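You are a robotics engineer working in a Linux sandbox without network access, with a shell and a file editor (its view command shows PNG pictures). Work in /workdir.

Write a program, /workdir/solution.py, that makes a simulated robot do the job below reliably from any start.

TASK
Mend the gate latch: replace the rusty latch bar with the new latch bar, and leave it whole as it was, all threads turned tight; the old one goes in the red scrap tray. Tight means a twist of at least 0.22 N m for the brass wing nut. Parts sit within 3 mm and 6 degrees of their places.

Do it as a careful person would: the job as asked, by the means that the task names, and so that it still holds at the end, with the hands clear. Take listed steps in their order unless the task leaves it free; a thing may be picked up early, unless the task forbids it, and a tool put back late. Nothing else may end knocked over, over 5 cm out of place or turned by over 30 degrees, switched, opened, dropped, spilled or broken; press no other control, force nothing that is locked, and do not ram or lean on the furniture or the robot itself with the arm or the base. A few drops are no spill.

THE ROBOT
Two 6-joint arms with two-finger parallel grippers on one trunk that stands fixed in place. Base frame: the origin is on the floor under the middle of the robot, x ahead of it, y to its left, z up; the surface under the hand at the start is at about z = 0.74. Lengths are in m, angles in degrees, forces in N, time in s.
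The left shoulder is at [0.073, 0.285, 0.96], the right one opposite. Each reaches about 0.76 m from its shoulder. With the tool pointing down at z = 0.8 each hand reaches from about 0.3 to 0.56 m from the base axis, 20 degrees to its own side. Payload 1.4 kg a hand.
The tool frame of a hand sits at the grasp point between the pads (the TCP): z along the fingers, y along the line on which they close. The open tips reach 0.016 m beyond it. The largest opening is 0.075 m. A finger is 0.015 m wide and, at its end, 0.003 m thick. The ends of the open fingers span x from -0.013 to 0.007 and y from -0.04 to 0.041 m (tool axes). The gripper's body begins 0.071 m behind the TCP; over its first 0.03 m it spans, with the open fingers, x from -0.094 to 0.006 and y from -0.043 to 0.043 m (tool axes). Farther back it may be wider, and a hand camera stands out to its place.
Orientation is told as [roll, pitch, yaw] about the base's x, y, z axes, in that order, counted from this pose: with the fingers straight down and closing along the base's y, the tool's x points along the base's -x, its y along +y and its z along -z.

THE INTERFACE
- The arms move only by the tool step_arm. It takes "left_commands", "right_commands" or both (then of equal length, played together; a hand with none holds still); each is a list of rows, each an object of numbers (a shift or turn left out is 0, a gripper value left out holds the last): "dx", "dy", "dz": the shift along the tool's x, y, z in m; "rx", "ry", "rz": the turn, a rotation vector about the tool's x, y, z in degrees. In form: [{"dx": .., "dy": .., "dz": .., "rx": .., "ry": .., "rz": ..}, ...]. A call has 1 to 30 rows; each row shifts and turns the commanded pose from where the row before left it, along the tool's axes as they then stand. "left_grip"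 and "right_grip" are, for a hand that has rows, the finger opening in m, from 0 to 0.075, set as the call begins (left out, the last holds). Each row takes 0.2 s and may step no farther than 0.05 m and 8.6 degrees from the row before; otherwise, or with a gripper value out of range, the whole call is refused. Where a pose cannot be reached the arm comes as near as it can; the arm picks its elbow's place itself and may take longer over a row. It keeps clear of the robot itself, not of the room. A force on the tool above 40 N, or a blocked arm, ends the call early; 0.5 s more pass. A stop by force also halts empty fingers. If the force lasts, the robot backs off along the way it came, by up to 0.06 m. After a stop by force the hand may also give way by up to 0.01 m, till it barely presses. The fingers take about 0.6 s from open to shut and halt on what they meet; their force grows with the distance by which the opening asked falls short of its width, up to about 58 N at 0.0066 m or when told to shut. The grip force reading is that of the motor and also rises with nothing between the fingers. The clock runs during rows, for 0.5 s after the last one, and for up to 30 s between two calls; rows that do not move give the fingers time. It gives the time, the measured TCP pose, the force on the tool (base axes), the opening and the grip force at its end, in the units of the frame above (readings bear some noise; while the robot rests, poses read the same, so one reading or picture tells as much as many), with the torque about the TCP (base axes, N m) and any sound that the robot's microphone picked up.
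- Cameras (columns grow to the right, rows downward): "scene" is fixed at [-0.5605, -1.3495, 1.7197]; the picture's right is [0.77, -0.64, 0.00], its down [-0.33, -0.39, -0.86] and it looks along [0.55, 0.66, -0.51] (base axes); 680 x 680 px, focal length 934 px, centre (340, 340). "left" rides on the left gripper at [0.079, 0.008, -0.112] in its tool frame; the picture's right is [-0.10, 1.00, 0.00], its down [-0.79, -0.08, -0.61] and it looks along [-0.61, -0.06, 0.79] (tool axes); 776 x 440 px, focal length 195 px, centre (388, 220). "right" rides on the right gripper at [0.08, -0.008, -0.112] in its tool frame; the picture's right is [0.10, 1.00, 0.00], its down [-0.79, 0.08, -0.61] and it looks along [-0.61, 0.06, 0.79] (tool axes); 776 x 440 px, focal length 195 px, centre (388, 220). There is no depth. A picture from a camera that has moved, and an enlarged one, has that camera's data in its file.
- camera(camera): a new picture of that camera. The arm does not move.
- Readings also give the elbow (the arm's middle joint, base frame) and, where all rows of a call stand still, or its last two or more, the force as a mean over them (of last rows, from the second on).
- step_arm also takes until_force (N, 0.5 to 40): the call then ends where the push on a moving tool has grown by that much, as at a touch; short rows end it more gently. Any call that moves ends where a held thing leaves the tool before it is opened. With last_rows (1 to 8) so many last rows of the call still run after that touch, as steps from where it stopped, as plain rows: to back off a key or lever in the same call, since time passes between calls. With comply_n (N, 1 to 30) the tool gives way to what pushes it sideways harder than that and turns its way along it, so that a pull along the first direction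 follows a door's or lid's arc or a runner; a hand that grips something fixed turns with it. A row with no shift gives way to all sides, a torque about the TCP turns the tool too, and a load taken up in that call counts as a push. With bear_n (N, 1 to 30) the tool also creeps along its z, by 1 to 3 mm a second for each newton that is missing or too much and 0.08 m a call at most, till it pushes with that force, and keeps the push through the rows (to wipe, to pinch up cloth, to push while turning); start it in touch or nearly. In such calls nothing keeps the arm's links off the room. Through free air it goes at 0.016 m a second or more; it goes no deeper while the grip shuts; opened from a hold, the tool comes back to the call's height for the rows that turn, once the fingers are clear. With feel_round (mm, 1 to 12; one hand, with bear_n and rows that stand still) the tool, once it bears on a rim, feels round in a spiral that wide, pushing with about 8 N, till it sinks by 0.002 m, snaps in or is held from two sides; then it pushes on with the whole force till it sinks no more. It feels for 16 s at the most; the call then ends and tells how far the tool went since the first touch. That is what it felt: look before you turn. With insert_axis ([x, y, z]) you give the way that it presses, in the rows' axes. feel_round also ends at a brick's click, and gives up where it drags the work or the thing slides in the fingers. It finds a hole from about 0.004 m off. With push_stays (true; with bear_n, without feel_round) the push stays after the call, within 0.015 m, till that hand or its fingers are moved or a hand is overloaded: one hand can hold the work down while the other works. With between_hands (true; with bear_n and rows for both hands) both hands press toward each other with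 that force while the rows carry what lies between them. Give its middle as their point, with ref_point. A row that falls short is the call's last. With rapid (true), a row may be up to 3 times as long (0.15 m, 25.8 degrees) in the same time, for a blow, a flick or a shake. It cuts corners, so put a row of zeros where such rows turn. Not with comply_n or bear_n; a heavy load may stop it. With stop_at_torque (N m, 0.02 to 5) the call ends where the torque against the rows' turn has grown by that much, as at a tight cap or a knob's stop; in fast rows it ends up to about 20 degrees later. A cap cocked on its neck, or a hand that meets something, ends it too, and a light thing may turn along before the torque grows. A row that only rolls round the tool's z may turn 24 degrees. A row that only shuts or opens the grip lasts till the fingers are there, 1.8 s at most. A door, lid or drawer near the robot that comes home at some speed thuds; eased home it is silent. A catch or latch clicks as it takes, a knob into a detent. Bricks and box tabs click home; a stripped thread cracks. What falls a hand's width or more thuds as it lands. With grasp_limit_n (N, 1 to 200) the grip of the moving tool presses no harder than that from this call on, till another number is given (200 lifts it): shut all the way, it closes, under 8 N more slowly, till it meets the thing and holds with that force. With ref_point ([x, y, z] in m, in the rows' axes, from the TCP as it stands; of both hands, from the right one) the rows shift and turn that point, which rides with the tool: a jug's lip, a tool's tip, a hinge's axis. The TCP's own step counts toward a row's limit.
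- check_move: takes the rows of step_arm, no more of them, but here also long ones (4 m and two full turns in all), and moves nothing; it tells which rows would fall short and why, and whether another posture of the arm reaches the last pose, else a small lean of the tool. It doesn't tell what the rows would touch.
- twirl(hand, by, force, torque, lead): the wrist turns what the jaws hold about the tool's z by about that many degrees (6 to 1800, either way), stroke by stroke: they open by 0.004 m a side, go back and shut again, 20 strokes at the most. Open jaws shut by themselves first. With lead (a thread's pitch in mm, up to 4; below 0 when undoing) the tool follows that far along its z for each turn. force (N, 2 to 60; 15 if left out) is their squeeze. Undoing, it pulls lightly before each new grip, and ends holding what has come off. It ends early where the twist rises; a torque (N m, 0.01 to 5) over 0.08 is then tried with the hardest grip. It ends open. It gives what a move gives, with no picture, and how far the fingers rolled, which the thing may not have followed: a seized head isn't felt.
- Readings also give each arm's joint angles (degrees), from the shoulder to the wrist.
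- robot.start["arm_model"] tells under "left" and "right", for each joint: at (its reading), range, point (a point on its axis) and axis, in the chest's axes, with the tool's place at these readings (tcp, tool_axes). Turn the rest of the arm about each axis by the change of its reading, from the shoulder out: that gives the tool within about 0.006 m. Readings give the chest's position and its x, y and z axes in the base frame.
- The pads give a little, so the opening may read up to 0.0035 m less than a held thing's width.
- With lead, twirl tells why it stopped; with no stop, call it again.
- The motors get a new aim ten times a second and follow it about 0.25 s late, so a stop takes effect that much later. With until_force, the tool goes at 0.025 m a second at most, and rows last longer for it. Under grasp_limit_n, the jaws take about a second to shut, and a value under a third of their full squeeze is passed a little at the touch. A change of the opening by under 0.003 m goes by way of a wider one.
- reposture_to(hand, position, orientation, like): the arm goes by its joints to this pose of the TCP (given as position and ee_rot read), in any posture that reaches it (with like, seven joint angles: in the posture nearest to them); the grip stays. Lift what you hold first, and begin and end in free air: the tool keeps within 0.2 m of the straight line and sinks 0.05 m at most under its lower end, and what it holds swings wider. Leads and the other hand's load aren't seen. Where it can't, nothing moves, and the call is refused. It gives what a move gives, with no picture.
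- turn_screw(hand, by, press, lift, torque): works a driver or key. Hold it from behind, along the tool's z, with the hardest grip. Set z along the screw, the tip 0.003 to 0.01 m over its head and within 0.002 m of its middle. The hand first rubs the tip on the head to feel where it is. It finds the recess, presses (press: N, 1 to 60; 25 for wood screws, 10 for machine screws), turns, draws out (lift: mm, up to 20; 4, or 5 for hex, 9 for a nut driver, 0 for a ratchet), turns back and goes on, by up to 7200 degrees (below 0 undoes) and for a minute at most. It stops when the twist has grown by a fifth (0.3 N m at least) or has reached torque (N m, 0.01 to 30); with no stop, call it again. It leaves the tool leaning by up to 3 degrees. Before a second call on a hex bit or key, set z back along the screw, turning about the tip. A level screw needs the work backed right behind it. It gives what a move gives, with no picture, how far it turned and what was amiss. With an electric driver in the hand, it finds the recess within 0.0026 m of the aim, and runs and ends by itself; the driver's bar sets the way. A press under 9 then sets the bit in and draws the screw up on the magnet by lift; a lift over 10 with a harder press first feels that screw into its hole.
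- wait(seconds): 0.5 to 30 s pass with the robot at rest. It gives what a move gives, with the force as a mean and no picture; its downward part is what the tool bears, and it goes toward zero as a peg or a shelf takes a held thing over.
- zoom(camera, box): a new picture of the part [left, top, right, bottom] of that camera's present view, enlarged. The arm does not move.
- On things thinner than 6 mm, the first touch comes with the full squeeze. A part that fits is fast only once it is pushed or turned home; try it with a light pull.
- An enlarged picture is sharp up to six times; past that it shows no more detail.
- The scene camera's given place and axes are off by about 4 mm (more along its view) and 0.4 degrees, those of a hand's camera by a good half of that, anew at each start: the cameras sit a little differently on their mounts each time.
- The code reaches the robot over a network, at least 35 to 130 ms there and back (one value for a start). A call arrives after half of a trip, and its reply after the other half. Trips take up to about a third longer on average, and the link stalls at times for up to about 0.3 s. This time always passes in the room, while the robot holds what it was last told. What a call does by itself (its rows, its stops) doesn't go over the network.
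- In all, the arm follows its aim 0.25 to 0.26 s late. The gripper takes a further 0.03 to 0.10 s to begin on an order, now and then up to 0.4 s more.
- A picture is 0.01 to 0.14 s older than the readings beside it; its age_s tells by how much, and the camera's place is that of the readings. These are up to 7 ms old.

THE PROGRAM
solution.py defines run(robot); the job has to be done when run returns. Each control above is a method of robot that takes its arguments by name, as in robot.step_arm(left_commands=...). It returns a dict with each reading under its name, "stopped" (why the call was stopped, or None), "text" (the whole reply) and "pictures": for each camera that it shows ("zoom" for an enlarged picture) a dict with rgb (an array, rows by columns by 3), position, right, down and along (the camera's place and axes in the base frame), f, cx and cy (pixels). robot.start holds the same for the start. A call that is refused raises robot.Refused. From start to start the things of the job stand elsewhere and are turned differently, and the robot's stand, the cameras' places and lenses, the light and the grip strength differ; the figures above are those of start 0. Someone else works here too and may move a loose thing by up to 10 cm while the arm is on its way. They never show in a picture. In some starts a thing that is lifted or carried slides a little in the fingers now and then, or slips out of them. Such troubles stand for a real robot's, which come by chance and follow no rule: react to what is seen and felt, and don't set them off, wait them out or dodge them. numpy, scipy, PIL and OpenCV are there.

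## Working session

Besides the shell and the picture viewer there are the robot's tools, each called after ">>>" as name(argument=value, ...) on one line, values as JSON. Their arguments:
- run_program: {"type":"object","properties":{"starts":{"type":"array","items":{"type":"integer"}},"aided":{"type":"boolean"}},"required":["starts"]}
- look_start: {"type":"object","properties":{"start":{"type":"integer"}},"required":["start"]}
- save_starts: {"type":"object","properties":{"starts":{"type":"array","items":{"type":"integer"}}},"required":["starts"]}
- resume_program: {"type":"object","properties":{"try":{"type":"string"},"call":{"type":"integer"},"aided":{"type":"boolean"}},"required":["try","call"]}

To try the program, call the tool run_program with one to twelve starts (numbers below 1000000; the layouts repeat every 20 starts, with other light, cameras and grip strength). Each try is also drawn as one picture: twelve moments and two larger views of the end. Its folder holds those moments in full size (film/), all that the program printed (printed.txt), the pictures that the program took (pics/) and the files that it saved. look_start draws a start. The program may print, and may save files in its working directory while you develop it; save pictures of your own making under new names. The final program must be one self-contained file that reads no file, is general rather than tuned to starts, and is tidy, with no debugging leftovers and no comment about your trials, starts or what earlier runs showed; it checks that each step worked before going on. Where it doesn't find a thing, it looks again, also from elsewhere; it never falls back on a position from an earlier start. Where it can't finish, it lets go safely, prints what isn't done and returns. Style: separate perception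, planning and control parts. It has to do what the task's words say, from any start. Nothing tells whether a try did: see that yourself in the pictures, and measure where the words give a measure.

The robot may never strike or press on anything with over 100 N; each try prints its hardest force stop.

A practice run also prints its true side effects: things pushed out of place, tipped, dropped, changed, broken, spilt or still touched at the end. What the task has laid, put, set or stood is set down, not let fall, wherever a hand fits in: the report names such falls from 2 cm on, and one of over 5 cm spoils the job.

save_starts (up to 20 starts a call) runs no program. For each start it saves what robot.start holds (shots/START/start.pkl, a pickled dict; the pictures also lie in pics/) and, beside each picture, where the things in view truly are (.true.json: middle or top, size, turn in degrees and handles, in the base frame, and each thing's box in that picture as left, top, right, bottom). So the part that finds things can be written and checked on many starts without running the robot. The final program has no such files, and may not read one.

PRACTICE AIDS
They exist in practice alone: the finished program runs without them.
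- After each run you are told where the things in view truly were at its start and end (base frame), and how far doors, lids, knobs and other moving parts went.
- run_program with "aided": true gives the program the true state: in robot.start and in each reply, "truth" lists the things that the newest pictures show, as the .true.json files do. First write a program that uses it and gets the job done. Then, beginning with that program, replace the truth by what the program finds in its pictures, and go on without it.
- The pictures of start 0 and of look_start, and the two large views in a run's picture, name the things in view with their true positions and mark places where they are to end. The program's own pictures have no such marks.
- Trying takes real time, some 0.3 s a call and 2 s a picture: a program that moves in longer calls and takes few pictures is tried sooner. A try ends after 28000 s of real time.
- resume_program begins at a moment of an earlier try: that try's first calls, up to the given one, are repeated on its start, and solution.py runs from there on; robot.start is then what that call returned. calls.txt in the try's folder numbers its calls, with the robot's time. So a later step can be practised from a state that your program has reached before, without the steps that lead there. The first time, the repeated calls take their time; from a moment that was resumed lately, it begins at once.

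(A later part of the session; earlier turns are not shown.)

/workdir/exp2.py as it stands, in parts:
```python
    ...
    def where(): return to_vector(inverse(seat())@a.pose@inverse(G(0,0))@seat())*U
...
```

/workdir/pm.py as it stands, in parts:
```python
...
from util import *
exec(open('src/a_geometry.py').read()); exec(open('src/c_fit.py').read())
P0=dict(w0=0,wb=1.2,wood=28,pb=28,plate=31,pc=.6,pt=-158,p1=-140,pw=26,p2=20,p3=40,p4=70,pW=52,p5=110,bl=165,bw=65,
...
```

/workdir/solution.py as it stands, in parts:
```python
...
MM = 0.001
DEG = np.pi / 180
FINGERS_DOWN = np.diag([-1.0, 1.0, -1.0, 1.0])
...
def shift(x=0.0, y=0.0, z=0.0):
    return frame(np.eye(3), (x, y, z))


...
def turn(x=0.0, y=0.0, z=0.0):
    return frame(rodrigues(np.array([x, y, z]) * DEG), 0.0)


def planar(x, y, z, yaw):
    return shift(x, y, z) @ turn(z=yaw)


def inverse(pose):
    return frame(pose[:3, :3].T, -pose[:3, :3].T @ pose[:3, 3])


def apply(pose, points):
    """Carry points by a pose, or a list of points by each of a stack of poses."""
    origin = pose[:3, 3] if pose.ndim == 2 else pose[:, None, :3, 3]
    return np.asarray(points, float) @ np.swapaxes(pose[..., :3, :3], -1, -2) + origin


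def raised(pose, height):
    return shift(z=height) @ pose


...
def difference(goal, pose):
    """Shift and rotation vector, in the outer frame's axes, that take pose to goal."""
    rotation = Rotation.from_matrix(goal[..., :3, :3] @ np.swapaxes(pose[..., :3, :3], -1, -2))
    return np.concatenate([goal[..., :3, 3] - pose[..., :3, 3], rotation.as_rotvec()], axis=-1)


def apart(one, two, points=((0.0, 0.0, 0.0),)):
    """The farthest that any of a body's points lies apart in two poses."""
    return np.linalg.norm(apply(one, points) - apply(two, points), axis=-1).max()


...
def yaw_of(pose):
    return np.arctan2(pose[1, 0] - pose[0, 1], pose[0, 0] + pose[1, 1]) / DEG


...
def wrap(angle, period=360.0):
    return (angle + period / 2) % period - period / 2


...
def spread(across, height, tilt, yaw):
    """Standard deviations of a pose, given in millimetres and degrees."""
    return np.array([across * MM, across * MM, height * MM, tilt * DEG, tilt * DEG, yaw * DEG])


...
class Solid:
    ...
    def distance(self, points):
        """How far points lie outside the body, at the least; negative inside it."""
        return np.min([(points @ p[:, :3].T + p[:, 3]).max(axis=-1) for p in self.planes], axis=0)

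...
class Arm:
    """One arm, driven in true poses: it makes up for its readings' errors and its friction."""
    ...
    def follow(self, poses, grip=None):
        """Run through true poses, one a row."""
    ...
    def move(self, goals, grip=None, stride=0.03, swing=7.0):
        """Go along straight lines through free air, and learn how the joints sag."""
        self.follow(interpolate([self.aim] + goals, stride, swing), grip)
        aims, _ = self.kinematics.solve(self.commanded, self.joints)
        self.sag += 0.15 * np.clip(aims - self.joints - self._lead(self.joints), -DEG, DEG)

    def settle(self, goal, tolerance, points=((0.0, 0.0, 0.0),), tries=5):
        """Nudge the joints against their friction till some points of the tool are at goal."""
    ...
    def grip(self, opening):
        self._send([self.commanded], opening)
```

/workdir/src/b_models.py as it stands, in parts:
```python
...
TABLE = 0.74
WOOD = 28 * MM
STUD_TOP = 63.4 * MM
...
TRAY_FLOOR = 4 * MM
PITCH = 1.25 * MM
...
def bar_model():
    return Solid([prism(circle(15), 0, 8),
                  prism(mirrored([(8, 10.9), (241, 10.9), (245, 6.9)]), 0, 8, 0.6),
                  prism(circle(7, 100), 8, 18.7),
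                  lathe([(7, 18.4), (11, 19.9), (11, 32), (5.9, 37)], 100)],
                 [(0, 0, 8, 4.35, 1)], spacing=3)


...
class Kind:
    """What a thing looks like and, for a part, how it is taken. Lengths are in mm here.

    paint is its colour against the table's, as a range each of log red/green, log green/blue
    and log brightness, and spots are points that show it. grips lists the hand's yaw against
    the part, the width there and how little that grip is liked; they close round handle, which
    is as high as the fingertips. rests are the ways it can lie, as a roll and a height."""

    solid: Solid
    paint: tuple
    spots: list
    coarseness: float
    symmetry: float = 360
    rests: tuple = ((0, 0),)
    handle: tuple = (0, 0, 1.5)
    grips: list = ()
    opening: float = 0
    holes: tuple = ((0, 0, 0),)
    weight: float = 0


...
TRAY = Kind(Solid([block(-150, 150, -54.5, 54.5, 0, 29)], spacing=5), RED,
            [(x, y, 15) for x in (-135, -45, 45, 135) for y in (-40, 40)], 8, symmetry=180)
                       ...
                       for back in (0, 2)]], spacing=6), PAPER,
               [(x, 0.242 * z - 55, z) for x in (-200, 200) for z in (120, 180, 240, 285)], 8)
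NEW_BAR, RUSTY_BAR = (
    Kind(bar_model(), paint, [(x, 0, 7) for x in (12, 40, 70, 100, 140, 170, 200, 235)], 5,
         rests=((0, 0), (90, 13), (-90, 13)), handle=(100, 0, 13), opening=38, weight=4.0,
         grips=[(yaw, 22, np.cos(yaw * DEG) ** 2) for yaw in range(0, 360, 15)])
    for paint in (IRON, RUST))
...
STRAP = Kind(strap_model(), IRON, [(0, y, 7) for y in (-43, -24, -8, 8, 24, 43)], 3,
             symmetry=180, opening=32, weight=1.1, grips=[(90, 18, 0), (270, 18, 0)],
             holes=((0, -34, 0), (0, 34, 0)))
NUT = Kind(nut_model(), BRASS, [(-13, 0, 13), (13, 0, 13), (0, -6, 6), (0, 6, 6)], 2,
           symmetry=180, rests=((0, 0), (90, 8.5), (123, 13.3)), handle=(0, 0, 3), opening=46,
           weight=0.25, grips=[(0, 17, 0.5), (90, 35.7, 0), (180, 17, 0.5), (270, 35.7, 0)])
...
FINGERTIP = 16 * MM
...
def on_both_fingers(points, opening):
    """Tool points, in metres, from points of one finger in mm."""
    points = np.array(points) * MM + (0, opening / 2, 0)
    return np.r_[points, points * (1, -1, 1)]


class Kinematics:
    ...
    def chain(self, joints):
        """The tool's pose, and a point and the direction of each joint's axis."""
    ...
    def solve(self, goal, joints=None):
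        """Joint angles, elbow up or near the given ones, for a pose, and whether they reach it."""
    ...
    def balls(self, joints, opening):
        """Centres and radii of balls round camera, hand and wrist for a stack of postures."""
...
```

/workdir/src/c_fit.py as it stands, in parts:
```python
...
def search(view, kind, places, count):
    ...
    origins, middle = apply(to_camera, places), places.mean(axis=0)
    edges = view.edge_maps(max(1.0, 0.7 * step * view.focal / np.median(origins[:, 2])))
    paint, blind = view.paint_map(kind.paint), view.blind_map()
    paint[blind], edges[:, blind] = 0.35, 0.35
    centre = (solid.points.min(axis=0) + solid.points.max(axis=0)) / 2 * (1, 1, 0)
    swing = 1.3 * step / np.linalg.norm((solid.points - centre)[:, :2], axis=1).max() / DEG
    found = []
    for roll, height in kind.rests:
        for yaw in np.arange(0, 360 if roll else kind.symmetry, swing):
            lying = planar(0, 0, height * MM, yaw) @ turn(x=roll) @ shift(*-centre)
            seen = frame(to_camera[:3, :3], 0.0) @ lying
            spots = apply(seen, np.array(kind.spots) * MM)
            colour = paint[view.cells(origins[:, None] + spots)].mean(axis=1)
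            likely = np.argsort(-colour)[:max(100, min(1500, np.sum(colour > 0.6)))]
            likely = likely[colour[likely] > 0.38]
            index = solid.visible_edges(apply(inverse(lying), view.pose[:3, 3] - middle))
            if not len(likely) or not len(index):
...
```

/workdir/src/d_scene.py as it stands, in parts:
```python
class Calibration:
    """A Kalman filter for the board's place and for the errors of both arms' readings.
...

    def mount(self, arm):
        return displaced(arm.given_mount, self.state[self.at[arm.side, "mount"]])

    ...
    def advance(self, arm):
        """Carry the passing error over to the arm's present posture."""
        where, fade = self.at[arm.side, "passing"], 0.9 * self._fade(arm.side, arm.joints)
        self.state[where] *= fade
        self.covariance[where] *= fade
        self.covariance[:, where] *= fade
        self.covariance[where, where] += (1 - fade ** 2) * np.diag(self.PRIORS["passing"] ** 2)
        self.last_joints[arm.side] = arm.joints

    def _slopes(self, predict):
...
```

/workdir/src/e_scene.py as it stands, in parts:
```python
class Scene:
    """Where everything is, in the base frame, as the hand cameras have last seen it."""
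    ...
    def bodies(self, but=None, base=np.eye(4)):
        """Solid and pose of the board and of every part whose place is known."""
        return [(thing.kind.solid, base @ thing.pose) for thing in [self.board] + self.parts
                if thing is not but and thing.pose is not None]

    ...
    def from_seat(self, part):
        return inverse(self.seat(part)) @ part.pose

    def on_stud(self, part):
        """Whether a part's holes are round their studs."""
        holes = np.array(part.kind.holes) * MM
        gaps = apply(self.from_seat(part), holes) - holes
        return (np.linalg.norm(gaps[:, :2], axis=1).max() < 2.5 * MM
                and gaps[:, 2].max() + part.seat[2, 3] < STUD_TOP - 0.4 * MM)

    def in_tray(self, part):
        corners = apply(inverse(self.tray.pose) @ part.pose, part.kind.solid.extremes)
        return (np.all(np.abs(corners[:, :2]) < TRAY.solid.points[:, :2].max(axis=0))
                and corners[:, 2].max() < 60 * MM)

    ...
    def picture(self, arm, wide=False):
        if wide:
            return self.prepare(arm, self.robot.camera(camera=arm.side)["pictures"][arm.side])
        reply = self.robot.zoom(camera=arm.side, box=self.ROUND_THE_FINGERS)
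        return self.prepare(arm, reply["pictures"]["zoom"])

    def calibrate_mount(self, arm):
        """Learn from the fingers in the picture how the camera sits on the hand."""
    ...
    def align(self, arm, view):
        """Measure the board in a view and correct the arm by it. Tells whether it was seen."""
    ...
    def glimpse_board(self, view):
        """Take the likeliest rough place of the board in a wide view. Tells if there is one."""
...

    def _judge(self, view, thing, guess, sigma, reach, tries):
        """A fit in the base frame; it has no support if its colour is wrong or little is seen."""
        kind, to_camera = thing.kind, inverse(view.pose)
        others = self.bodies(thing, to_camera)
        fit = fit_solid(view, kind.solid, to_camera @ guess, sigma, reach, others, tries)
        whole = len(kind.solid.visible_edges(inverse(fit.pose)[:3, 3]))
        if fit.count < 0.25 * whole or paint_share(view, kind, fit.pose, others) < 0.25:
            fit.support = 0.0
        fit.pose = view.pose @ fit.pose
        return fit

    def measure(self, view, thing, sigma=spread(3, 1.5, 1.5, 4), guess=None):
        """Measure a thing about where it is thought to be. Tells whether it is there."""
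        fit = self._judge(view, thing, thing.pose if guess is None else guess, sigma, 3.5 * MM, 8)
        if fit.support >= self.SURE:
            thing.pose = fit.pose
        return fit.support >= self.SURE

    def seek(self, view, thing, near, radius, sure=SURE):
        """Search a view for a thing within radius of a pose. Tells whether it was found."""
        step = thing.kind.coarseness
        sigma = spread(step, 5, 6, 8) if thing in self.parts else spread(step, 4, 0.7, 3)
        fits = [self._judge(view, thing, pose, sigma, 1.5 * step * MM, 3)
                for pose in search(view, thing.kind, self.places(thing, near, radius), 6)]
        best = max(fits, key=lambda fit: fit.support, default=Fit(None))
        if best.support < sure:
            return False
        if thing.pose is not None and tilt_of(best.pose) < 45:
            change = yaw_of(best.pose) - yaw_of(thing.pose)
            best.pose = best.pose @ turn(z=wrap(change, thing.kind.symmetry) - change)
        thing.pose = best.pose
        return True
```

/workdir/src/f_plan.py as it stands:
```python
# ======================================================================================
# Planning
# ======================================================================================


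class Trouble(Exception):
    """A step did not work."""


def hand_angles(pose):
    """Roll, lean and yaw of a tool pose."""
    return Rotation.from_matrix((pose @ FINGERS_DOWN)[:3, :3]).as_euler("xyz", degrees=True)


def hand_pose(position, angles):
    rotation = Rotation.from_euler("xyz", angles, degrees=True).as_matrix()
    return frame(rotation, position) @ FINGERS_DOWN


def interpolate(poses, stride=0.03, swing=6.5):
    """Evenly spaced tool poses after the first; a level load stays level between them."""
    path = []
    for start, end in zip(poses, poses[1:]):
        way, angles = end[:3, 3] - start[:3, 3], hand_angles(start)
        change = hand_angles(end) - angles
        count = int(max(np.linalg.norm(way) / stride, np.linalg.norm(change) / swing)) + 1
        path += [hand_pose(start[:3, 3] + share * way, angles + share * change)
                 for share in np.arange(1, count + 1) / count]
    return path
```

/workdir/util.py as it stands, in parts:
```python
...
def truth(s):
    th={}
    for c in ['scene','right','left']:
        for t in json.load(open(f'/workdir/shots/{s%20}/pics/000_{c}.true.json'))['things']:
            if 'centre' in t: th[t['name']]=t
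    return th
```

```bash
cd /workdir && cat > sub.py <<'E'
def sub(f,*pairs):
    s=open(f).read()
    for a,b in zip(pairs[::2],pairs[1::2]):
        assert s.count(a)==1,(f,s.count(a),a); s=s.replace(a,b)
    open(f,'w').write(s)
def cut(f,a,b,new):
    s=open(f).read(); i=s.index(a); j=s.index(b,i+1) if b else len(s); open(f,'w').write(s[:i]+new+s[j:])
E
python3 - <<'E'
from sub import *
sub('src/b_models.py','4.35, 1)], spacing=3)','4.35, 1)], spacing=7)','    symmetry: float = 360\n','    symmetry: float = 360\n    yaws: tuple = None\n','240, 285)], 8)','240, 285)], 8,\n               yaws=(-112, -68))')
sub('src/c_fit.py','np.arange(0, 360 if roll else kind.symmetry, swing)','np.arange(*(kind.yaws or (0, 360 if roll else kind.symmetry)), swing)')
sub('src/e_scene.py','sigma, reach, tries):','sigma, reach, tries, least_seen):','0.25 * whole','least_seen * whole','''        fit = self._judge(view, thing, thing.pose if guess is None else guess, sigma, 3.5 * MM, 8)''','''        guess = thing.pose if guess is None else guess
        fit = self._judge(view, thing, guess, sigma, 3.5 * MM, 8, 0.25)''','1.5 * step * MM, 3)','1.5 * step * MM, 4, 0.5)')
E
cat >> src/f_plan.py <<'E'


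def grasp_on(kind, yaw, lean):
    """The tool's pose in a part's frame; the hand leans about the line on which it closes."""
    clear = 4 * np.cos(lean * DEG) + 6 * abs(np.sin(lean * DEG))
    return (shift(*np.add(kind.handle, (0, 0, clear)) * MM) @ turn(z=yaw) @ turn(y=lean)
            @ FINGERS_DOWN @ shift(1.5 * MM, 0, 4 * MM - FINGERTIP))


def box_distance(points, low, high):
    return np.linalg.norm(points - np.clip(points, low, high), axis=-1)


def crowding(room):
    """The cost of having less than ample room."""
    return 12 * np.maximum(0.0, 1 - room) ** 2


@dataclass
class Transfer:
    """How one arm takes a part and where it puts it."""

    arm: "Arm"
    grasp: np.ndarray
    width: float
    target: np.ndarray
    cost: float


@dataclass
class Turning:
    """How one arm works a nut: by strokes of period degrees, between two yaws over the seat."""

    arm: "Arm"
    lean: float
    low: float
    high: float
    period: float
    cost: float


class Planner:
    """Chooses arms, grasps and ways that keep clear of the room and of the robot itself."""

    RESTS = {"left": hand_pose((0.26, 0.32, 0.95), (0, 0, 0)),
             "right": hand_pose((0.24, -0.52, 0.95), (0, 0, -45))}
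    SHELF = (-1, -0.44, 0.793), (0.162, 0.44, 0.858)
    GUARDED_SHELF = (-1, -0.432, 0.793), (0.1336, 0.432, 0.854)
    GUARD = 28 * MM
    LEANS = (0, -8, 8, -16, 16, -24, 24, -32, 32)
    HOVER = 32 * MM
    HOPELESS = 16.0
    STRIPS = [(x * MM, y * MM) for x in (-140, -75, -10) for y in (-48, 48)]

    def __init__(self, scene, arms):
        self.scene, self.arms = scene, arms
        self.active = arms["right"]

    def room(self, arm, poses, opening, part=None, in_hand=None):
        """For each tool pose, the room that is left: 1 is ample and 0 is a touch.

        The fingers may touch part; with in_hand it is carried and has to keep clear as well."""
        poses, scene, kinematics = np.array(poses), self.scene, arm.kinematics
        joints, reached = kinematics.solve(poses)
        readings = joints - scene.calibration.offset(arm.side)
        low, high = kinematics.limits
        centres, radii = kinematics.balls(joints, opening)
        read_centres, _ = kinematics.balls(readings, opening)
        upper_arm = np.linspace(*np.moveaxis(kinematics.chain(joints)[1][:, 1:3], 1, 0), 12, axis=1)
        shares = [np.where(reached, 1.0, -1.0),
                  np.minimum(readings - low, high - readings) / (8 * DEG),
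                  (165 - np.abs(hand_angles(poses)[:, 2])) / 5,
                  (box_distance(read_centres, *self.GUARDED_SHELF) - radii - self.GUARD) / 0.01,
                  (np.linalg.norm(upper_arm - centres[:, :1], axis=2) - 0.07) / 0.02]
        fine = on_both_fingers([(6, 1, 16), (-6, 1, 16), (5, 5, 3), (-18, 2, 3), (5, 8, -11),
                                (-30, 2, -11), (-38, 3, -34), (-100, 25, -64)], opening)
        shares.append((apply(poses, fine)[..., 2] - TABLE + 3 * MM) / (3 * MM))
        if in_hand is not None:
            load = apply(in_hand, part.kind.solid.extremes)
            fine, radii = np.r_[fine, load], np.r_[radii, np.zeros(len(load))]
            centres = np.concatenate([centres, apply(poses, load)], axis=1)
        shares.append((box_distance(centres, *self.SHELF) - radii) / 0.012)
        shares += self._room_round(arm, centres, radii)
        for solid, pose in scene.bodies(part):
            local = apply(inverse(pose) @ poses, fine)
            gaps = box_distance(local, solid.points.min(axis=0), solid.points.max(axis=0))
            near = gaps < 3 * MM
            gaps[near] = solid.distance(local[near])
            shares.append((gaps + MM) / (3 * MM))
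        return np.clip(np.min([s.reshape(len(poses), -1).min(axis=1) for s in shares], axis=0), -2, 1)

    def _room_round(self, arm, centres, radii):
        """The room that balls have to the resting arm, the leaflet and the wall behind it."""
        other, = (each for each in self.arms.values() if each is not arm)
        rest, _ = other.kinematics.solve(self.RESTS[other.side][None])
        joints = other.kinematics.chain(rest[0])[1]
        spine = np.r_[np.linspace(joints[:3], joints[1:4], 6).reshape(-1, 3),
                      other.kinematics.balls(rest, 0.0)[0][0]]
        gaps = np.linalg.norm(centres[..., None, :] - spine, axis=-1).min(axis=-1)
        shares = [(gaps - radii - 0.055) / 0.025]
        leaflet = self.scene.leaflet.pose
        if leaflet is not None:
            face = leaflet @ shift(y=-55 * MM) @ turn(x=-13.6)
            gaps = box_distance(apply(inverse(face), centres), (-0.21, 0, -1), (0.21, 1, 0.306))
            wall = leaflet[0, 3] + 0.075
            shares += [(gaps - radii) / 0.022, (wall - centres[..., 0] - radii) / 0.01]
        return shares

    def _dislike(self, arm, lean):
        return 0.5 * (arm is not self.active) + (lean / 20) ** 2

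    def route(self, arm, start, goal, opening, part=None, in_hand=None):
        """Waypoints up, across and down, as low and as straight as there is room, and that room."""
        def lifted(pose, level):
            lowest = apply(pose, [(0, 0, FINGERTIP)])[:, 2]
            if in_hand is not None:
                lowest = np.r_[lowest, apply(pose @ in_hand, part.kind.solid.extremes)[:, 2]]
            return raised(pose, max(0.0, level - lowest.min()))

        def room_along(way):
            poses = np.array(interpolate(way, 0.012, 6))
            return self.room(arm, np.r_[poses, raised(poses, -8 * MM)], opening, part, in_hand).min()

        detours = [None] + sorted(itertools.product((-0.06, -0.03, 0, 0.03, 0.06),
                                                    (-0.12, 0, 0.12), (0.5, 0.15, 0.85)),
                                  key=lambda detour: np.hypot(*detour[:2]))
        ends = [lifted(pose, TABLE + 0.1) for pose in (start, goal)]
        enough = min(0.95, self.room(arm, ends, opening, part, in_hand).min() - 0.15)
        best = None, -np.inf
        for detour, level in itertools.product(detours, TABLE + np.array([0.078, 0.1, 0.14])):
            way = [lifted(start, level), lifted(goal, level)]
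            if detour:
                angles = hand_angles(np.array(way))
                way.insert(1, hand_pose((way[0] + way[1])[:3, 3] / 2 + (*detour[:2], 0),
                                        angles[0] + detour[2] * (angles[1] - angles[0])))
            best = max(best, (way, room_along(way)), key=lambda entry: entry[1])
            if best[1] >= enough:
                break
        return best

    def vantage(self, point, arms=None, yaw=0.0, height=0.9):
        """An arm, and a pose from which its camera overlooks a point."""
        choices = []
        changes = np.array(list(itertools.product(np.arange(-8, 5) * 0.025, np.arange(-3, 4) * 0.05,
                                                  (0, -12, -24), {0.0, -yaw})))
        for arm in arms or self.arms.values():
            poses = [hand_pose((point[0] + x, point[1] + y, height), (0, lean, yaw + twist))
                     for x, y, lean, twist in changes]
            off_aim = changes - np.outer(changes[:, 2], (0.003, 0, 0, 0))
            costs = (np.sum((off_aim / (0.08, 0.12, 30, 60)) ** 2, axis=1) + self._dislike(arm, 0)
                     + 3 * crowding(self.room(arm, poses, 0.075)))
            choices.append((costs.min(), arm, poses[costs.argmin()]))
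        cost, arm, pose = min(choices, key=lambda choice: choice[0])
        if cost > 2 * self.HOPELESS:
            raise Trouble("no camera can look there")
        return arm, pose

    def turning(self, nut):
        """The best way to work a nut on its stud."""
        seat, yaws, plans = self.scene.seat(nut), np.arange(-160, 161, 4), []
        yaws = yaws - yaw_of(seat)
        for arm, lean in itertools.product(self.arms.values(), self.LEANS):
            poses = np.array([seat @ grasp_on(NUT, yaw, lean) for yaw in yaws])
            room = np.minimum(*(self.room(arm, raised(poses, height), NUT.opening * MM, nut)
                                for height in (0.0, 12 * MM)))
            for period, extra in ((180, 0.0), (90, 2.5)):
                count = period // 4 + 3
                for first in range(len(yaws) - count):
                    window = slice(first, first + count)
                    middle = yaws[window].mean() + yaw_of(seat)
                    cost = (crowding(room[window].min()) + self._dislike(arm, lean) + extra
                            + (middle / 150) ** 2)
                    plans.append(Turning(arm, lean, *yaws[window][[0, -1]], period, cost))
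        return self._best(plans, f"no arm has room to turn the {nut.name}")

    def transfer(self, part, targets, arms=None, grasps=None):
        """The best way to bring a part to one of some targets, each given with a cost."""
        kind, plans = part.kind, []
        grasps = grasps or self.grasps(kind, self.LEANS)
        holds = np.array([grasp for grasp, _, _ in grasps])

        def costs(arm, pose):
            poses = pose @ holds
            room = np.minimum(*(self.room(arm, raised(poses, height), kind.opening * MM, part)
                                for height in (0.0, self.HOVER)))
            roll, _, yaw = hand_angles(poses).T
            return crowding(room) + (yaw / 130) ** 2 + (roll / 30) ** 2

        for arm in arms or self.arms.values():
            taking = costs(arm, part.pose) * (arm.held is not part) + self._dislike(arm, 0)
            for target, extra in targets if taking.min() < self.HOPELESS else []:
                plans += [Transfer(arm, grasp, width, target, cost + dislike + extra) for
                          (grasp, width, dislike), cost in zip(grasps, taking + costs(arm, target))]
        plans = sorted(plans, key=lambda plan: plan.cost)[:8]
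        for count, plan in enumerate(plans, 1):
            _, room = self.route(plan.arm, part.pose @ plan.grasp, plan.target @ plan.grasp,
                                 plan.width, part, inverse(plan.grasp))
            plan.cost += 0.5 * crowding(room)
            if room > 0.7:
                plans = plans[:count]
                break
        return self._best(plans, f"no arm has room to carry the {part.name}")

    def _best(self, plans, complaint):
        plans = [plan for plan in plans if plan.cost < self.HOPELESS]
        if not plans:
            raise Trouble(complaint)
        return min(plans, key=lambda plan: plan.cost)

    @staticmethod
    def grasps(kind, leans):
        return [(grasp_on(kind, yaw, lean), width * MM, dislike + (lean / 20) ** 2)
                for yaw, width, dislike in kind.grips for lean in leans]

    def parking_places(self, part):
        """Free places on the board's wood, the nearer to the part's seat the better."""
        if part.kind is STRAP:
            spots = [(planar(146 * MM, 0, WOOD, yaw), 0.0) for yaw in (0, 180)]
            spots += [(planar(x * MM, y * MM, WOOD, yaw), 1.0)
                      for x in (-110, -40) for y in (-48, 48) for yaw in (-90, 90)]
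        else:
            yaws = (0, 90, 180, 270) if part.kind is NUT else (0,)
            spots = [(planar(x, y, WOOD, yaw), 0.0) for x, y in self.STRIPS for yaw in yaws]
        board, places = self.scene.board.pose, []
        taken = np.concatenate([apply(pose, solid.extremes)
                                for solid, pose in self.scene.bodies(part, inverse(board))[1:]])
        taken = taken[taken[:, 2] < WOOD + 6 * MM]
        for spot, cost in spots:
            gaps = np.linalg.norm(apply(spot, part.kind.solid.extremes)[:, None] - taken, axis=2)
            if gaps.min(initial=1.0) > 20 * MM:
                places.append((board @ spot, cost + 2 * apart(spot, part.seat)))
        return places

    def tray_places(self):
        """Poses for a bar lengthwise on the tray's floor."""
        return [(self.scene.tray.pose @ planar(0, y, TRAY_FLOOR, yaw) @ shift(-115 * MM), 30 * abs(y))
                for yaw in (0, 180) for y in (0.0, -0.015, 0.015)]
E
python3 - <<'E'
from sub import *
sub('src/d_scene.py','''    def mount(self''','''    def offset(self, side):
        return self.state[self.at[side, "offset"]]

    def mount(self''','''        self.last_joints[arm.side] = arm.joints
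''','''        self.covariance[:3, :3] += np.diag([0.05 * MM, 0.05 * MM, 0.02 * DEG]) ** 2
        self.last_joints[arm.side] = arm.joints
''')
E
cat > src/h_job.py <<'E'
class Worker:
    """Looking, taking and putting, with one arm at a time."""

    def __init__(self, robot):
        self.robot = robot
        self.scene = Scene(robot)
        self.arms = {side: Arm(robot, side, self.scene.calibration) for side in Calibration.SIDES}
        self.planner = Planner(self.scene, self.arms)
        self.resting = set()

    def travel(self, arm, goal, grip=None):
        """Bring a hand to a pose by a free way, after the other has made room."""
        for other in self.arms.values():
            if other is not arm:
                self.rest(other)
        self.resting.discard(arm)
        self.planner.active = arm
        self._go(arm, goal, grip)

    def rest(self, arm):
        if arm not in self.resting:
            self._go(arm, Planner.RESTS[arm.side])
            self.resting.add(arm)

    def _go(self, arm, goal, grip=None):
        change = difference(goal, arm.aim)
        way = []
        if np.linalg.norm(change[:2]) > 0.012 or np.linalg.norm(change[3:]) > 8 * DEG:
            way, _ = self.planner.route(arm, arm.aim, goal, grip or arm.opening, arm.held, arm.in_hand)
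        if arm.held:
            arm.move(way + [goal], stride=0.015, swing=6)
        else:
            arm.move(way + [goal], grip, stride=0.035, swing=12)

    def look(self, arm, wide=False):
        """A picture, by which the arm is corrected if it is over the board."""
        view = self.scene.picture(arm, wide)
        over = np.abs(apply(inverse(self.scene.board.pose), arm.pose[:3, 3])[:2]) < (0.17, 0.1)
        if over.all() and not self.scene.align(arm, view):
            raise Trouble("the latch board is not where it was")
        return view

    def overlook(self, point, arms=None, yaw=0.0, height=0.9):
        arm, pose = self.planner.vantage(point, arms, yaw, height)
        self.travel(arm, pose, 0.075)
        return arm

    def find(self, thing):
        """Search for a thing where it was, and then all over the table."""
        middle = self.scene.board.pose[:3, 3]
        points = [] if thing.pose is None else [apply(thing.pose, np.multiply(thing.kind.handle, MM))]
        points += [middle + (x, y, 0) for x in (0, 0.12, -0.1) for y in (-0.3, 0, 0.27, -0.15, 0.14)]
        for point in points:
            arm = self.overlook(point)
            for wide in (False, True):
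                if self.scene.seek(self.look(arm, wide), thing, shift(*point), 0.2 + 0.1 * wide):
                    return
        raise Trouble(f"the {thing.name} is nowhere to be seen")

    def hover(self, arm, part, grasp):
        """Go over a part and measure it. Tells whether it still lies where it was thought."""
        thought = part.pose
        self.travel(arm, raised(thought @ grasp, Planner.HOVER), part.kind.opening * MM)
        if not self.scene.measure(self.look(arm), part):
            self.find(part)
            return False
        return apart(thought, part.pose, part.kind.solid.extremes) < 0.012

    def close_in(self, arm, part, grasp):
        """Lower the open fingers round a part that has just been measured."""
        goal = part.pose @ grasp
        arm.move([raised(goal, 22 * MM), goal], stride=0.008)
        if not self.scene.measure(self.look(arm), part, spread(1.5, 1, 1, 2)):
            raise Trouble(f"the {part.name} is not between the fingers")
        arm.settle(part.pose @ grasp, 1.0 * MM, tries=3)

    def shut(self, arm, part, width):
        arm.grip(0.0)
        if not -4.5 * MM < arm.opening - width < 2.5 * MM:
            raise Trouble(f"the fingers have not got the {part.name}")

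    def carry(self, arm, part, height):
        """Lift what the fingers hold straight up."""
        arm.held, arm.in_hand, arm.weight = part, inverse(arm.pose) @ part.pose, part.kind.weight
        arm.follow(interpolate([arm.aim, raised(arm.aim, height)], 0.005))

    def take(self, part, targets, arms=None, grasps=None):
        """Pick up a part so that it can go to one of the targets() and return the plan."""
        for _ in range(4):
            plan = self.planner.transfer(part, targets(), arms, grasps)
            if self.hover(plan.arm, part, plan.grasp):
                self.close_in(plan.arm, part, plan.grasp)
                self.shut(plan.arm, part, plan.width)
                self.carry(plan.arm, part, max(0.01, TABLE + STUD_TOP + 0.012 - part.pose[2, 3]))
                self.check_hold(plan.arm)
                return plan
        raise Trouble(f"the {part.name} does not stay put")

    def check_hold(self, arm):
        """Measure how the held part sits in the fingers."""
        part, view = arm.held, self.look(arm)
        if arm.opening < 8 * MM or not any(
                self.scene.measure(view, part, sigma, arm.pose @ arm.in_hand)
                for sigma in (spread(1.5, 1.5, 2, 2), spread(6, 6, 12, 8))):
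            raise Trouble(f"the {part.name} has slipped in the fingers")
        arm.in_hand = inverse(arm.pose) @ part.pose
        return view

    def press_down(self, arm, goal):
        """Lower the hand to goal, and on till what it holds bears on something."""
        for depth in np.arange(3, 16, 2) * MM:
            arm.follow(interpolate([arm.aim, raised(goal, -depth)], 0.003))
            if arm.pose[2, 3] - arm.aim[2, 3] > 2.2 * MM:
                return
        raise Trouble(f"the {arm.held.name} has not touched down")

    def let_go(self, arm, opening):
        """Open the fingers where they are and draw them up."""
        arm.held, arm.in_hand, arm.weight = None, None, 0.0
        arm.follow([arm.pose])
        arm.grip(opening)
        arm.move([raised(arm.aim, Planner.HOVER)], stride=0.01)

    def put(self, arm, targets):
        """Set the held part down at the best of the targets()."""
        part = arm.held
        for _ in range(2):
            hold = [(inverse(arm.in_hand), arm.opening, 0.0)]
            target = self.planner.transfer(part, targets(), [arm], hold).target
            self.travel(arm, raised(target @ inverse(arm.in_hand), 0.01 + 0.03 * (part.kind is RUSTY_BAR)))
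            view = self.check_hold(arm)
            if part.kind is not RUSTY_BAR or self.tray_stays(arm, view):
                break
        self.press_down(arm, target @ inverse(arm.in_hand))
        self.let_go(arm, part.kind.opening * MM)
        if not self.scene.measure(self.look(arm), part):
            raise Trouble(f"the {part.name} does not lie where it was put")

    def tray_stays(self, arm, view):
        tray, thought = self.scene.tray, self.scene.tray.pose
        if not self.scene.seek(self.look(arm, wide=True), tray, thought, 0.15, 0.6):
            raise Trouble("the tray is not under the hand")
        return apart(thought, tray.pose, TRAY.solid.extremes) < 6 * MM

    def thread_on(self, arm, yaw, sink):
        """Bring the held part's holes onto their studs, till it has sunk so far below their tops."""
        part, scene = arm.held, self.scene
        mouth, holes = STUD_TOP - part.seat[2, 3], np.array(part.kind.holes) * MM

        def over_seat(height):
            return scene.seat(part) @ planar(0, 0, height, yaw) @ inverse(arm.in_hand)

        self.travel(arm, over_seat(mouth + 10 * MM))
        self.check_hold(arm)
        for _ in range(8):
            arm.move([over_seat(mouth + 4 * MM), over_seat(mouth + 2 * MM)], stride=0.004)
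            self.check_hold(arm)
            arm.settle(over_seat(mouth + 1.5 * MM), 0.5 * MM, apply(arm.in_hand, holes))
            arm.follow([over_seat(mouth - depth * MM) for depth in (0, 1, 2, 3.5, 5)])
            self.check_hold(arm)
            depth = mouth - apply(scene.from_seat(part), holes)[:, 2].max()
            if scene.on_stud(part) and depth > sink:
                return over_seat
        raise Trouble(f"the {part.name} does not go onto its stud")


class Mender(Worker):
    """The steps of the job."""

    FREE_HEIGHT = STUD_TOP - 3 * MM
    TWIST = 0.44
    TWIST_PER_DEGREE = 0.021
    ATTEMPTS = 5

    def survey(self):
        scene, right, left = self.scene, self.arms["right"], self.arms["left"]
        for arm in (right, left):
            scene.calibrate_mount(arm)
        view = scene.picture(right, wide=True)
        if not (scene.glimpse_board(view) and scene.align(right, view)):
            raise Trouble("the latch board is nowhere to be seen")
        scene.seek(view, scene.leaflet, shift(0.2) @ scene.board.pose, 0.2, 0.6)
        for arm, thing, end in ((left, scene.tray, -0.12), (right, scene.new_bar, 0.1)):
            for yaw, height, share in ((0, 0.92, 1), (60, 0.87, 0.6), (-60, 0.87, 0.8), (0, 0.95, 1)):
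                self.overlook(apply(scene.board.pose, (end * share, 0, 0)), [arm], yaw, height)
                self.look(arm)
            view = self.look(arm, wide=True)
            scene.seek(view, scene.leaflet, shift(0.2) @ scene.board.pose, 0.2, 0.6)
            if not scene.seek(view, thing, arm.pose, 0.4):
                self.find(thing)

    def regrip(self, nut, plan, undoing):
        """The grasp on a nut that leaves the longest stroke, its width, and the hand's yaw."""
        wings = yaw_of(self.scene.from_seat(nut))
        if undoing:
            yaw = plan.low + (wings + 90 - plan.low) % plan.period
        else:
            yaw = plan.high - (plan.high - wings - 90) % plan.period
        width = NUT.grips[round((yaw - wings) / 90) % 4][1] * MM
        return grasp_on(NUT, yaw - wings, plan.lean), width, yaw

    def swing(self, nut, plan, yaws, heights, grip=None):
        """Turn the hand round a nut's stud between two yaws and two heights over the seat."""
        count = int(abs(yaws[1] - yaws[0]) / 15) + 2
        plan.arm.follow([raised(self.scene.seat(nut), height) @ grasp_on(NUT, yaw, plan.lean) for
                         yaw, height in np.linspace(*np.transpose([yaws, heights]), count)[1:]], grip)

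    def stroke(self, nut, plan, start, end, press=0.0):
        """Turn the gripped nut along its thread."""
        rise, height = PITCH * (end - start) / 360, self.scene.from_seat(nut)[2, 3] - press
        self.swing(nut, plan, (start, end), (height, height + rise))
        nut.pose = nut.pose @ planar(0, 0, rise, end - start)

    def measure_on_stud(self, arm, nut):
        """Measure a nut on its stud and return its height over the seat."""
        scene, view = self.scene, self.look(arm)
        expected = scene.from_seat(nut)[2, 3]
        if not scene.measure(view, nut, spread(0.5, 1, 1, 8)):
            raise Trouble(f"the {nut.name} is not as it was left")
        seen = scene.from_seat(nut)
        height = (expected + seen[2, 3]) / 2
        nut.pose = scene.seat(nut) @ planar(0, 0, height, yaw_of(seen))
        return height

    def grip_anew(self, nut, plan, yaw, undoing):
        """Open, swing back and grip the nut again. Returns the hand's yaw."""
        arm, height = plan.arm, self.scene.from_seat(nut)[2, 3]
        self.swing(nut, plan, (yaw, yaw), (height, height), NUT.opening * MM)
        grasp, width, start = self.regrip(nut, plan, undoing)
        self.swing(nut, plan, (yaw, start), (height, height))
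        before = yaw_of(nut.pose)
        self.measure_on_stud(arm, nut)
        change = wrap(yaw_of(nut.pose) - before)
        if abs(change) > 2:
            arm.move([nut.pose @ grasp])
        arm.settle(nut.pose @ grasp, 1.3 * MM, tries=2)
        self.shut(arm, nut, width)
        return start + change

    def grip_on_stud(self, nut, plan, undoing):
        """Come down on a nut that is on its stud and grip it. Returns the hand's yaw."""
        grasp, width, yaw = self.regrip(nut, plan, undoing)
        before = yaw_of(nut.pose)
        if not self.hover(plan.arm, nut, grasp):
            raise Trouble(f"the {nut.name} is not as it was thought")
        self.close_in(plan.arm, nut, grasp)
        self.measure_on_stud(plan.arm, nut)
        self.shut(plan.arm, nut, width)
        return yaw + wrap(yaw_of(nut.pose) - before)

    def comes_off(self, arm):
        """Pull lightly on what the fingers hold, and tell whether it follows."""
        aim, before = arm.aim, arm.pose[2, 3]
        arm.follow([raised(aim, before - aim[2, 3] + lift * MM) for lift in (2.5, 5)])
        if arm.pose[2, 3] - before > 2.8 * MM:
            return True
        arm.follow([aim])
        return False

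    def unscrew(self, nut):
        """Undo a nut and lay it aside."""
        scene = self.scene
        if not scene.on_stud(nut):
            return
        plan = self.planner.turning(nut)
        arm, yaw = plan.arm, self.grip_on_stud(nut, plan, undoing=True)
        for _ in range(int(9 * 360 / plan.period)):
            self.stroke(nut, plan, yaw, plan.high)
            in_hand = inverse(arm.pose) @ nut.pose
            if nut.pose[2, 3] - TABLE > self.FREE_HEIGHT and self.comes_off(arm):
                nut.pose = arm.pose @ in_hand
                self.carry(arm, nut, 5 * MM)
                self.check_hold(arm)
                return self.put(arm, lambda: self.planner.parking_places(nut))
            yaw = self.grip_anew(nut, plan, plan.high, undoing=True)
        raise Trouble(f"the {nut.name} does not come off")

    def start_thread(self, nut, plan):
        """Fetch a nut and turn it onto its stud till it holds. Returns the hand's yaw."""
        arm, scene, options = plan.arm, self.scene, []
        for (yaw, _, _), grasp in zip(NUT.grips, Planner.grasps(NUT, [plan.lean])):
            target = [(scene.seat(nut) @ planar(0, 0, 9 * MM, plan.high - 4 - yaw), 0.0)]
            try:
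                options.append((self.planner.transfer(nut, target, [arm], [grasp]).cost, yaw, grasp, target))
            except Trouble:
                continue
        if not options:
            raise Trouble(f"the {nut.name} lies out of reach")
        _, yaw, grasp, target = min(options, key=lambda option: option[0])
        self.take(nut, lambda: target, [arm], [grasp])
        for _ in range(3):
            over_seat = self.thread_on(arm, plan.high - 4 - yaw, 0.5 * MM)
            seen = scene.from_seat(nut)
            turned = plan.low - plan.high + 4
            start = inverse(scene.seat(nut)) @ over_seat(seen[2, 3] - 3 * MM)
            arm.follow([scene.seat(nut) @ planar(0, 0, PITCH * angle / 360, angle) @ start
                        for angle in np.linspace(0, turned, int(-turned / 8) + 2)])
            if not self.comes_off(arm):
                arm.held, arm.in_hand, arm.weight = None, None, 0.0
                nut.pose = scene.seat(nut) @ planar(0, 0, seen[2, 3] + PITCH * turned / 360,
                                                    yaw_of(scene.from_seat(nut)))
                return plan.low
        raise Trouble(f"the {nut.name} does not catch its thread")

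    def screw_tight(self, nut):
        """Put a nut on and turn it till the twist is well over what counts as tight."""
        scene, plan = self.scene, self.planner.turning(nut)
        arm = plan.arm
        if scene.on_stud(nut):
            yaw = self.grip_on_stud(nut, plan, undoing=False)
        else:
            yaw = self.grip_anew(nut, plan, self.start_thread(nut, plan), undoing=False)
        for _ in range(int(10 * 360 / plan.period)):
            twist = 0.2
            while yaw > plan.low + 1 and twist < self.TWIST:
                free_run = (scene.from_seat(nut)[2, 3] - 0.9 * MM) / PITCH * 360
                angle = max(free_run, (self.TWIST + 0.08 - max(twist, 0.0)) / self.TWIST_PER_DEGREE)
                end = max(plan.low, yaw - angle)
                self.stroke(nut, plan, yaw, end, press=1 * MM)
                yaw, twist = end, arm.torque[2]
            if twist >= self.TWIST:
                self.let_go(arm, NUT.opening * MM)
                if self.measure_on_stud(arm, nut) > 1.5 * MM:
                    raise Trouble(f"the {nut.name} binds before it is down")
                return
            yaw = self.grip_anew(nut, plan, yaw, undoing=False)
        raise Trouble(f"the {nut.name} does not get tight")

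    def lay_aside(self, part):
        if self.scene.on_stud(part):
            def places():
                return self.planner.parking_places(part)

            self.put(self.take(part, places).arm, places)

    def scrap(self, bar):
        self.find(self.scene.tray)
        if not self.scene.in_tray(bar):
            self.put(self.take(bar, self.planner.tray_places).arm, self.planner.tray_places)
        if not self.scene.in_tray(bar):
            raise Trouble(f"the {bar.name} is not in the tray")

    def fit(self, part):
        """Lay a part over its studs, down on its seat."""
        scene = self.scene

        def seats():
            return [(scene.seat(part) @ turn(z=yaw), 2.0 * bool(yaw))
                    for yaw in range(0, 360, part.kind.symmetry)]

        plan = self.take(part, seats)
        symmetry = part.kind.symmetry
        yaw = symmetry * round(yaw_of(inverse(scene.seat(part)) @ plan.target) / symmetry)
        over_seat = self.thread_on(plan.arm, yaw, 2 * MM)
        plan.arm.follow(interpolate([plan.arm.aim, over_seat(2 * MM)], 0.003))
        self.check_hold(plan.arm)
        self.press_down(plan.arm, over_seat(0.0))
        self.let_go(plan.arm, part.kind.opening * MM)
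        if not scene.measure(self.look(plan.arm), part) or not self.seated(part):
            raise Trouble(f"the {part.name} does not sit right")

    def seated(self, part):
        seen = self.scene.from_seat(part)
        yaw = 0.0 if part.kind is NUT else wrap(yaw_of(seen), part.kind.symmetry)
        seen = seen @ turn(z=yaw - yaw_of(seen))
        return apart(seen, np.eye(4), [np.multiply(part.kind.handle, MM)]) < 2.2 * MM and abs(yaw) < 4

    def recover(self):
        """Let go safely of whatever a hand still has, and back off."""
        for arm in self.arms.values():
            if arm not in self.resting:
                self.let_go(arm, max(arm.opening, min(0.075, arm.opening + 0.012)))

    def steps(self):
        scene = self.scene
        return ([(self.unscrew, nut) for nut in scene.nuts]
                + [(self.lay_aside, scene.strap), (self.lay_aside, scene.rosette),
                   (self.scrap, scene.rusty_bar)]
                + [(self.fit, part) for part in (scene.new_bar, scene.rosette, scene.strap)]
                + [(self.screw_tight, nut) for nut in scene.nuts])

    def mend(self):
        self.survey()
        for step, part in self.steps():
            for attempt in range(3):
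                try:
                    step(part)
                    break
                except Trouble as trouble:
                    print(f"Trouble: {trouble}")
                    self.recover()
                    self.find(part)
            else:
                return


def run(robot):
    Mender(robot).mend()
E
sh mk.sh; cat > t16.py <<'E'
import pickle,time,sys
from solution import *
from util import truth
np.set_printoptions(suppress=True, linewidth=200, precision=0)
def setup(s):
    st=pickle.load(open(f'shots/{s%20}/start.pkl','rb')); T=truth(s)
    class R: start=st
    m=Mender(R); sc=m.scene
    P=lambda n,dx=0,dy=0:planar(*T[n]['centre'][:2],TABLE,T[n]['yaw']+dy)@shift(dx)
    sc.board.pose=P('latch board'); sc.leaflet.pose=P('gate latch leaflet'); sc.tray.pose=P('red scrap tray',0,90)
    for p in sc.parts: p.pose=sc.seat(p)
    sc.new_bar.pose=P('new latch bar',-.115); return m
def plan(m):
    sc=m.scene; pl=m.planner
    def tr(p,tg,arms=None,gr=None):
        t=pl.transfer(p,tg,arms,gr); pl.active=t.arm; a,b=hand_angles(p.pose@t.grasp),hand_angles(t.target@t.grasp)
        if p.kind is NUT: print(f'>{(inverse(sc.board.pose)@t.target)[:2,3]*1e3}c{t.cost:.1f}',end=' ')
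        else:
            w,r=pl.route(t.arm,p.pose@t.grasp,t.target@t.grasp,t.width,p,inverse(t.grasp))
            print(f'|{p.name[:3]} {t.arm.side[0]}{a[1]:.0f} y{a[2]:.0f}>{b[2]:.0f} c{t.cost:.1f}'+(f' r{r:.1f}' if r<.8 else '')+('*' if len(w)>2 else ''),end='')
        p.pose=t.target
    try:
        for n in sc.nuts:
            t=pl.turning(n); pl.active=t.arm; print(f'|{t.arm.side[0]}{t.lean} /{t.period} c{t.cost:.1f}',end=''); n.pose=raised(n.pose,.02); t.arm.held=n
            tr(n,pl.parking_places(n),[t.arm],pl.grasps(NUT,[t.lean])[1:2]); t.arm.held=None
        for p in(sc.strap,sc.rosette): tr(p,pl.parking_places(p))
        tr(sc.rusty_bar,pl.tray_places()); tr(sc.new_bar,[(sc.seat(sc.new_bar),0)])
    except Trouble as e: print('FAIL',e,end='')
if __name__=='__main__':
  for s in map(int,sys.argv[1:]):
    t0=time.time(); print(s,end=''); plan(setup(s)); print(f' {time.time()-t0:.0f}s')
E
cat > par.sh <<'E'
export OMP_NUM_THREADS=1 OPENBLAS_NUM_THREADS=1; python3 $1 0 1 2 3 4 5 6 7 8 9 > /tmp/a 2>&1 & python3 $1 10 11 12 13 14 15 16 17 18 19 >/tmp/b 2>&1; wait; cat /tmp/a /tmp/b
E
sh par.sh t16.py; sh par.sh t15.py | cut -d'|' -f2,4 | sed 's/  */ /g'
```

```text
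0Traceback (most recent call last):
  File "/workdir/t16.py", line 31, in <module>
    t0=time.time(); print(s,end=''); plan(setup(s)); print(f' {time.time()-t0:.0f}s')
                                     ~~~~^^^^^^^^^^
  File "/workdir/t16.py", line 24, in plan
    t=pl.turning(n); pl.active=t.arm; print(f'|{t.arm.side[0]}{t.lean} /{t.period} c{t.cost:.1f}',end=''); n.pose=raised(n.pose,.02); t.arm.held=n
  File "/workdir/solution.py", line 1123, in turning
    room = np.minimum(*(self.room(arm, raised(poses, height), NUT.opening * MM, nut)
                        for height in (0.0, 12 * MM)))
  File "/workdir/solution.py", line 1123, in <genexpr>
    room = np.minimum(*(self.room(arm, raised(poses, height), NUT.opening * MM, nut)
                        ~~~~~~~~~^^^^^^^^^^^^^^^^^^^^^^^^^^^^^^^^^^^^^^^^^^^^^^^^^^^
  File "/workdir/solution.py", line 1031, in room
    (165 - np.abs(hand_angles(poses)[:, 2])) / 5,
                  ~~~~~~~~~~~^^^^^^^
  File "/workdir/solution.py", line 942, in hand_angles
    return Rotation.from_matrix((pose @ FINGERS_DOWN)[:3, :3]).as_euler("xyz", degrees=True)
           ~~~~~~~~~~~~~~~~~~~~^^^^^^^^^^^^^^^^^^^^^^^^^^^^^^^
  File "scipy/spatial/transform/_rotation.pyx", line 1128, in scipy.spatial.transform._rotation.Rotation.from_matrix
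ValueError: Expected `matrix` to have shape (3, 3) or (N, 3, 3), got (3, 3, 4)
10Traceback (most recent call last):
  File "/workdir/t16.py", line 31, in <module>
    t0=time.time(); print(s,end=''); plan(setup(s)); print(f' {time.time()-t0:.0f}s')
                                     ~~~~^^^^^^^^^^
  File "/workdir/t16.py", line 24, in plan
    t=pl.turning(n); pl.active=t.arm; print(f'|{t.arm.side[0]}{t.lean} /{t.period} c{t.cost:.1f}',end=''); n.pose=raised(n.pose,.02); t.arm.held=n
  File "/workdir/solution.py", line 1123, in turning
    room = np.minimum(*(self.room(arm, raised(poses, height), NUT.opening * MM, nut)
                        for height in (0.0, 12 * MM)))
  File "/workdir/solution.py", line 1123, in <genexpr>
    room = np.minimum(*(self.room(arm, raised(poses, height), NUT.opening * MM, nut)
                        ~~~~~~~~~^^^^^^^^^^^^^^^^^^^^^^^^^^^^^^^^^^^^^^^^^^^^^^^^^^^
  File "/workdir/solution.py", line 1031, in room
    (165 - np.abs(hand_angles(poses)[:, 2])) / 5,
                  ~~~~~~~~~~~^^^^^^^
  File "/workdir/solution.py", line 942, in hand_angles
    return Rotation.from_matrix((pose @ FINGERS_DOWN)[:3, :3]).as_euler("xyz", degrees=True)
           ~~~~~~~~~~~~~~~~~~~~^^^^^^^^^^^^^^^^^^^^^^^^^^^^^^^
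  File "scipy/spatial/transform/_rotation.pyx", line 1128, in scipy.spatial.transform._rotation.Rotation.from_matrix
ValueError: Expected `matrix` to have shape (3, 3) or (N, 3, 3), got (3, 3, 4)
 None 0.00 0.3s | [ 4.5 -4.8 -0.8] 0.87 4.1s 
 [-79. 1.3 -21.3] 0.60 0.7s | [ 2.1 -0.7 0.5] 0.87 3.8s 
 [1. 5.7 0. ] 0.89 0.7s | [ 0. -2. 0.5] 0.94 4.0s 
 [ 2.4 9.9 -0.7] 0.95 0.8s | [ 42.5 -11.1 -1.2] 0.69 3.6s 
 [ 1.8 4.5 -0.4] 0.92 0.7s | [ 0.7 -1.6 0.1] 0.95 3.6s 
 [ 0.5 -1.9 0.2] 0.87 0.8s | [1. 0. 0.1] 0.94 4.0s 
 None 0.00 0.4s | [-0.4 -3. -0.6] 0.85 4.5s 
 None 0.00 0.5s | [ 3.6 -0.6 0.1] 0.87 3.8s 
 None 0.00 0.5s | [ -71.6 -291.5 -47. ] 0.77 3.7s 
 [-0.1 4.2 -0.5] 0.90 0.8s | [-1. -2.1 -0.2] 0.86 3.5s 
 [-0.5 6.1 0.7] 0.89 0.8s | [ 0.6 -1.6 0.8] 0.95 4.1s 
 None 0.00 0.6s | [-1.1 -1. -0.5] 0.92 4.3s 
 [0.3 7.1 0.5] 0.95 0.7s | [ 0.4 -1.8 1. ] 0.94 4.4s 
 None 0.00 0.6s | [-0.4 0.3 -0.7] 0.89 4.3s 
 None 0.00 0.6s | [ 0.7 -1.6 -0.4] 0.81 4.2s 
 [-1. -1.4 -0.8] 0.83 0.9s | [-2.7 -0.4 -0.6] 0.94 4.0s 
 [-19.5 8.8 -6.2] 0.66 0.5s | [3.1 0.4 0.2] 0.94 4.9s 
 None 0.00 0.4s | [-0.1 -1.2 -0.6] 0.89 4.1s 
 None 0.00 0.5s | [ 0.7 0.3 -0.1] 0.94 4.0s 
 None 0.00 0.6s | [-1.4 -1.8 -0.2] 0.84 4.9s 
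```

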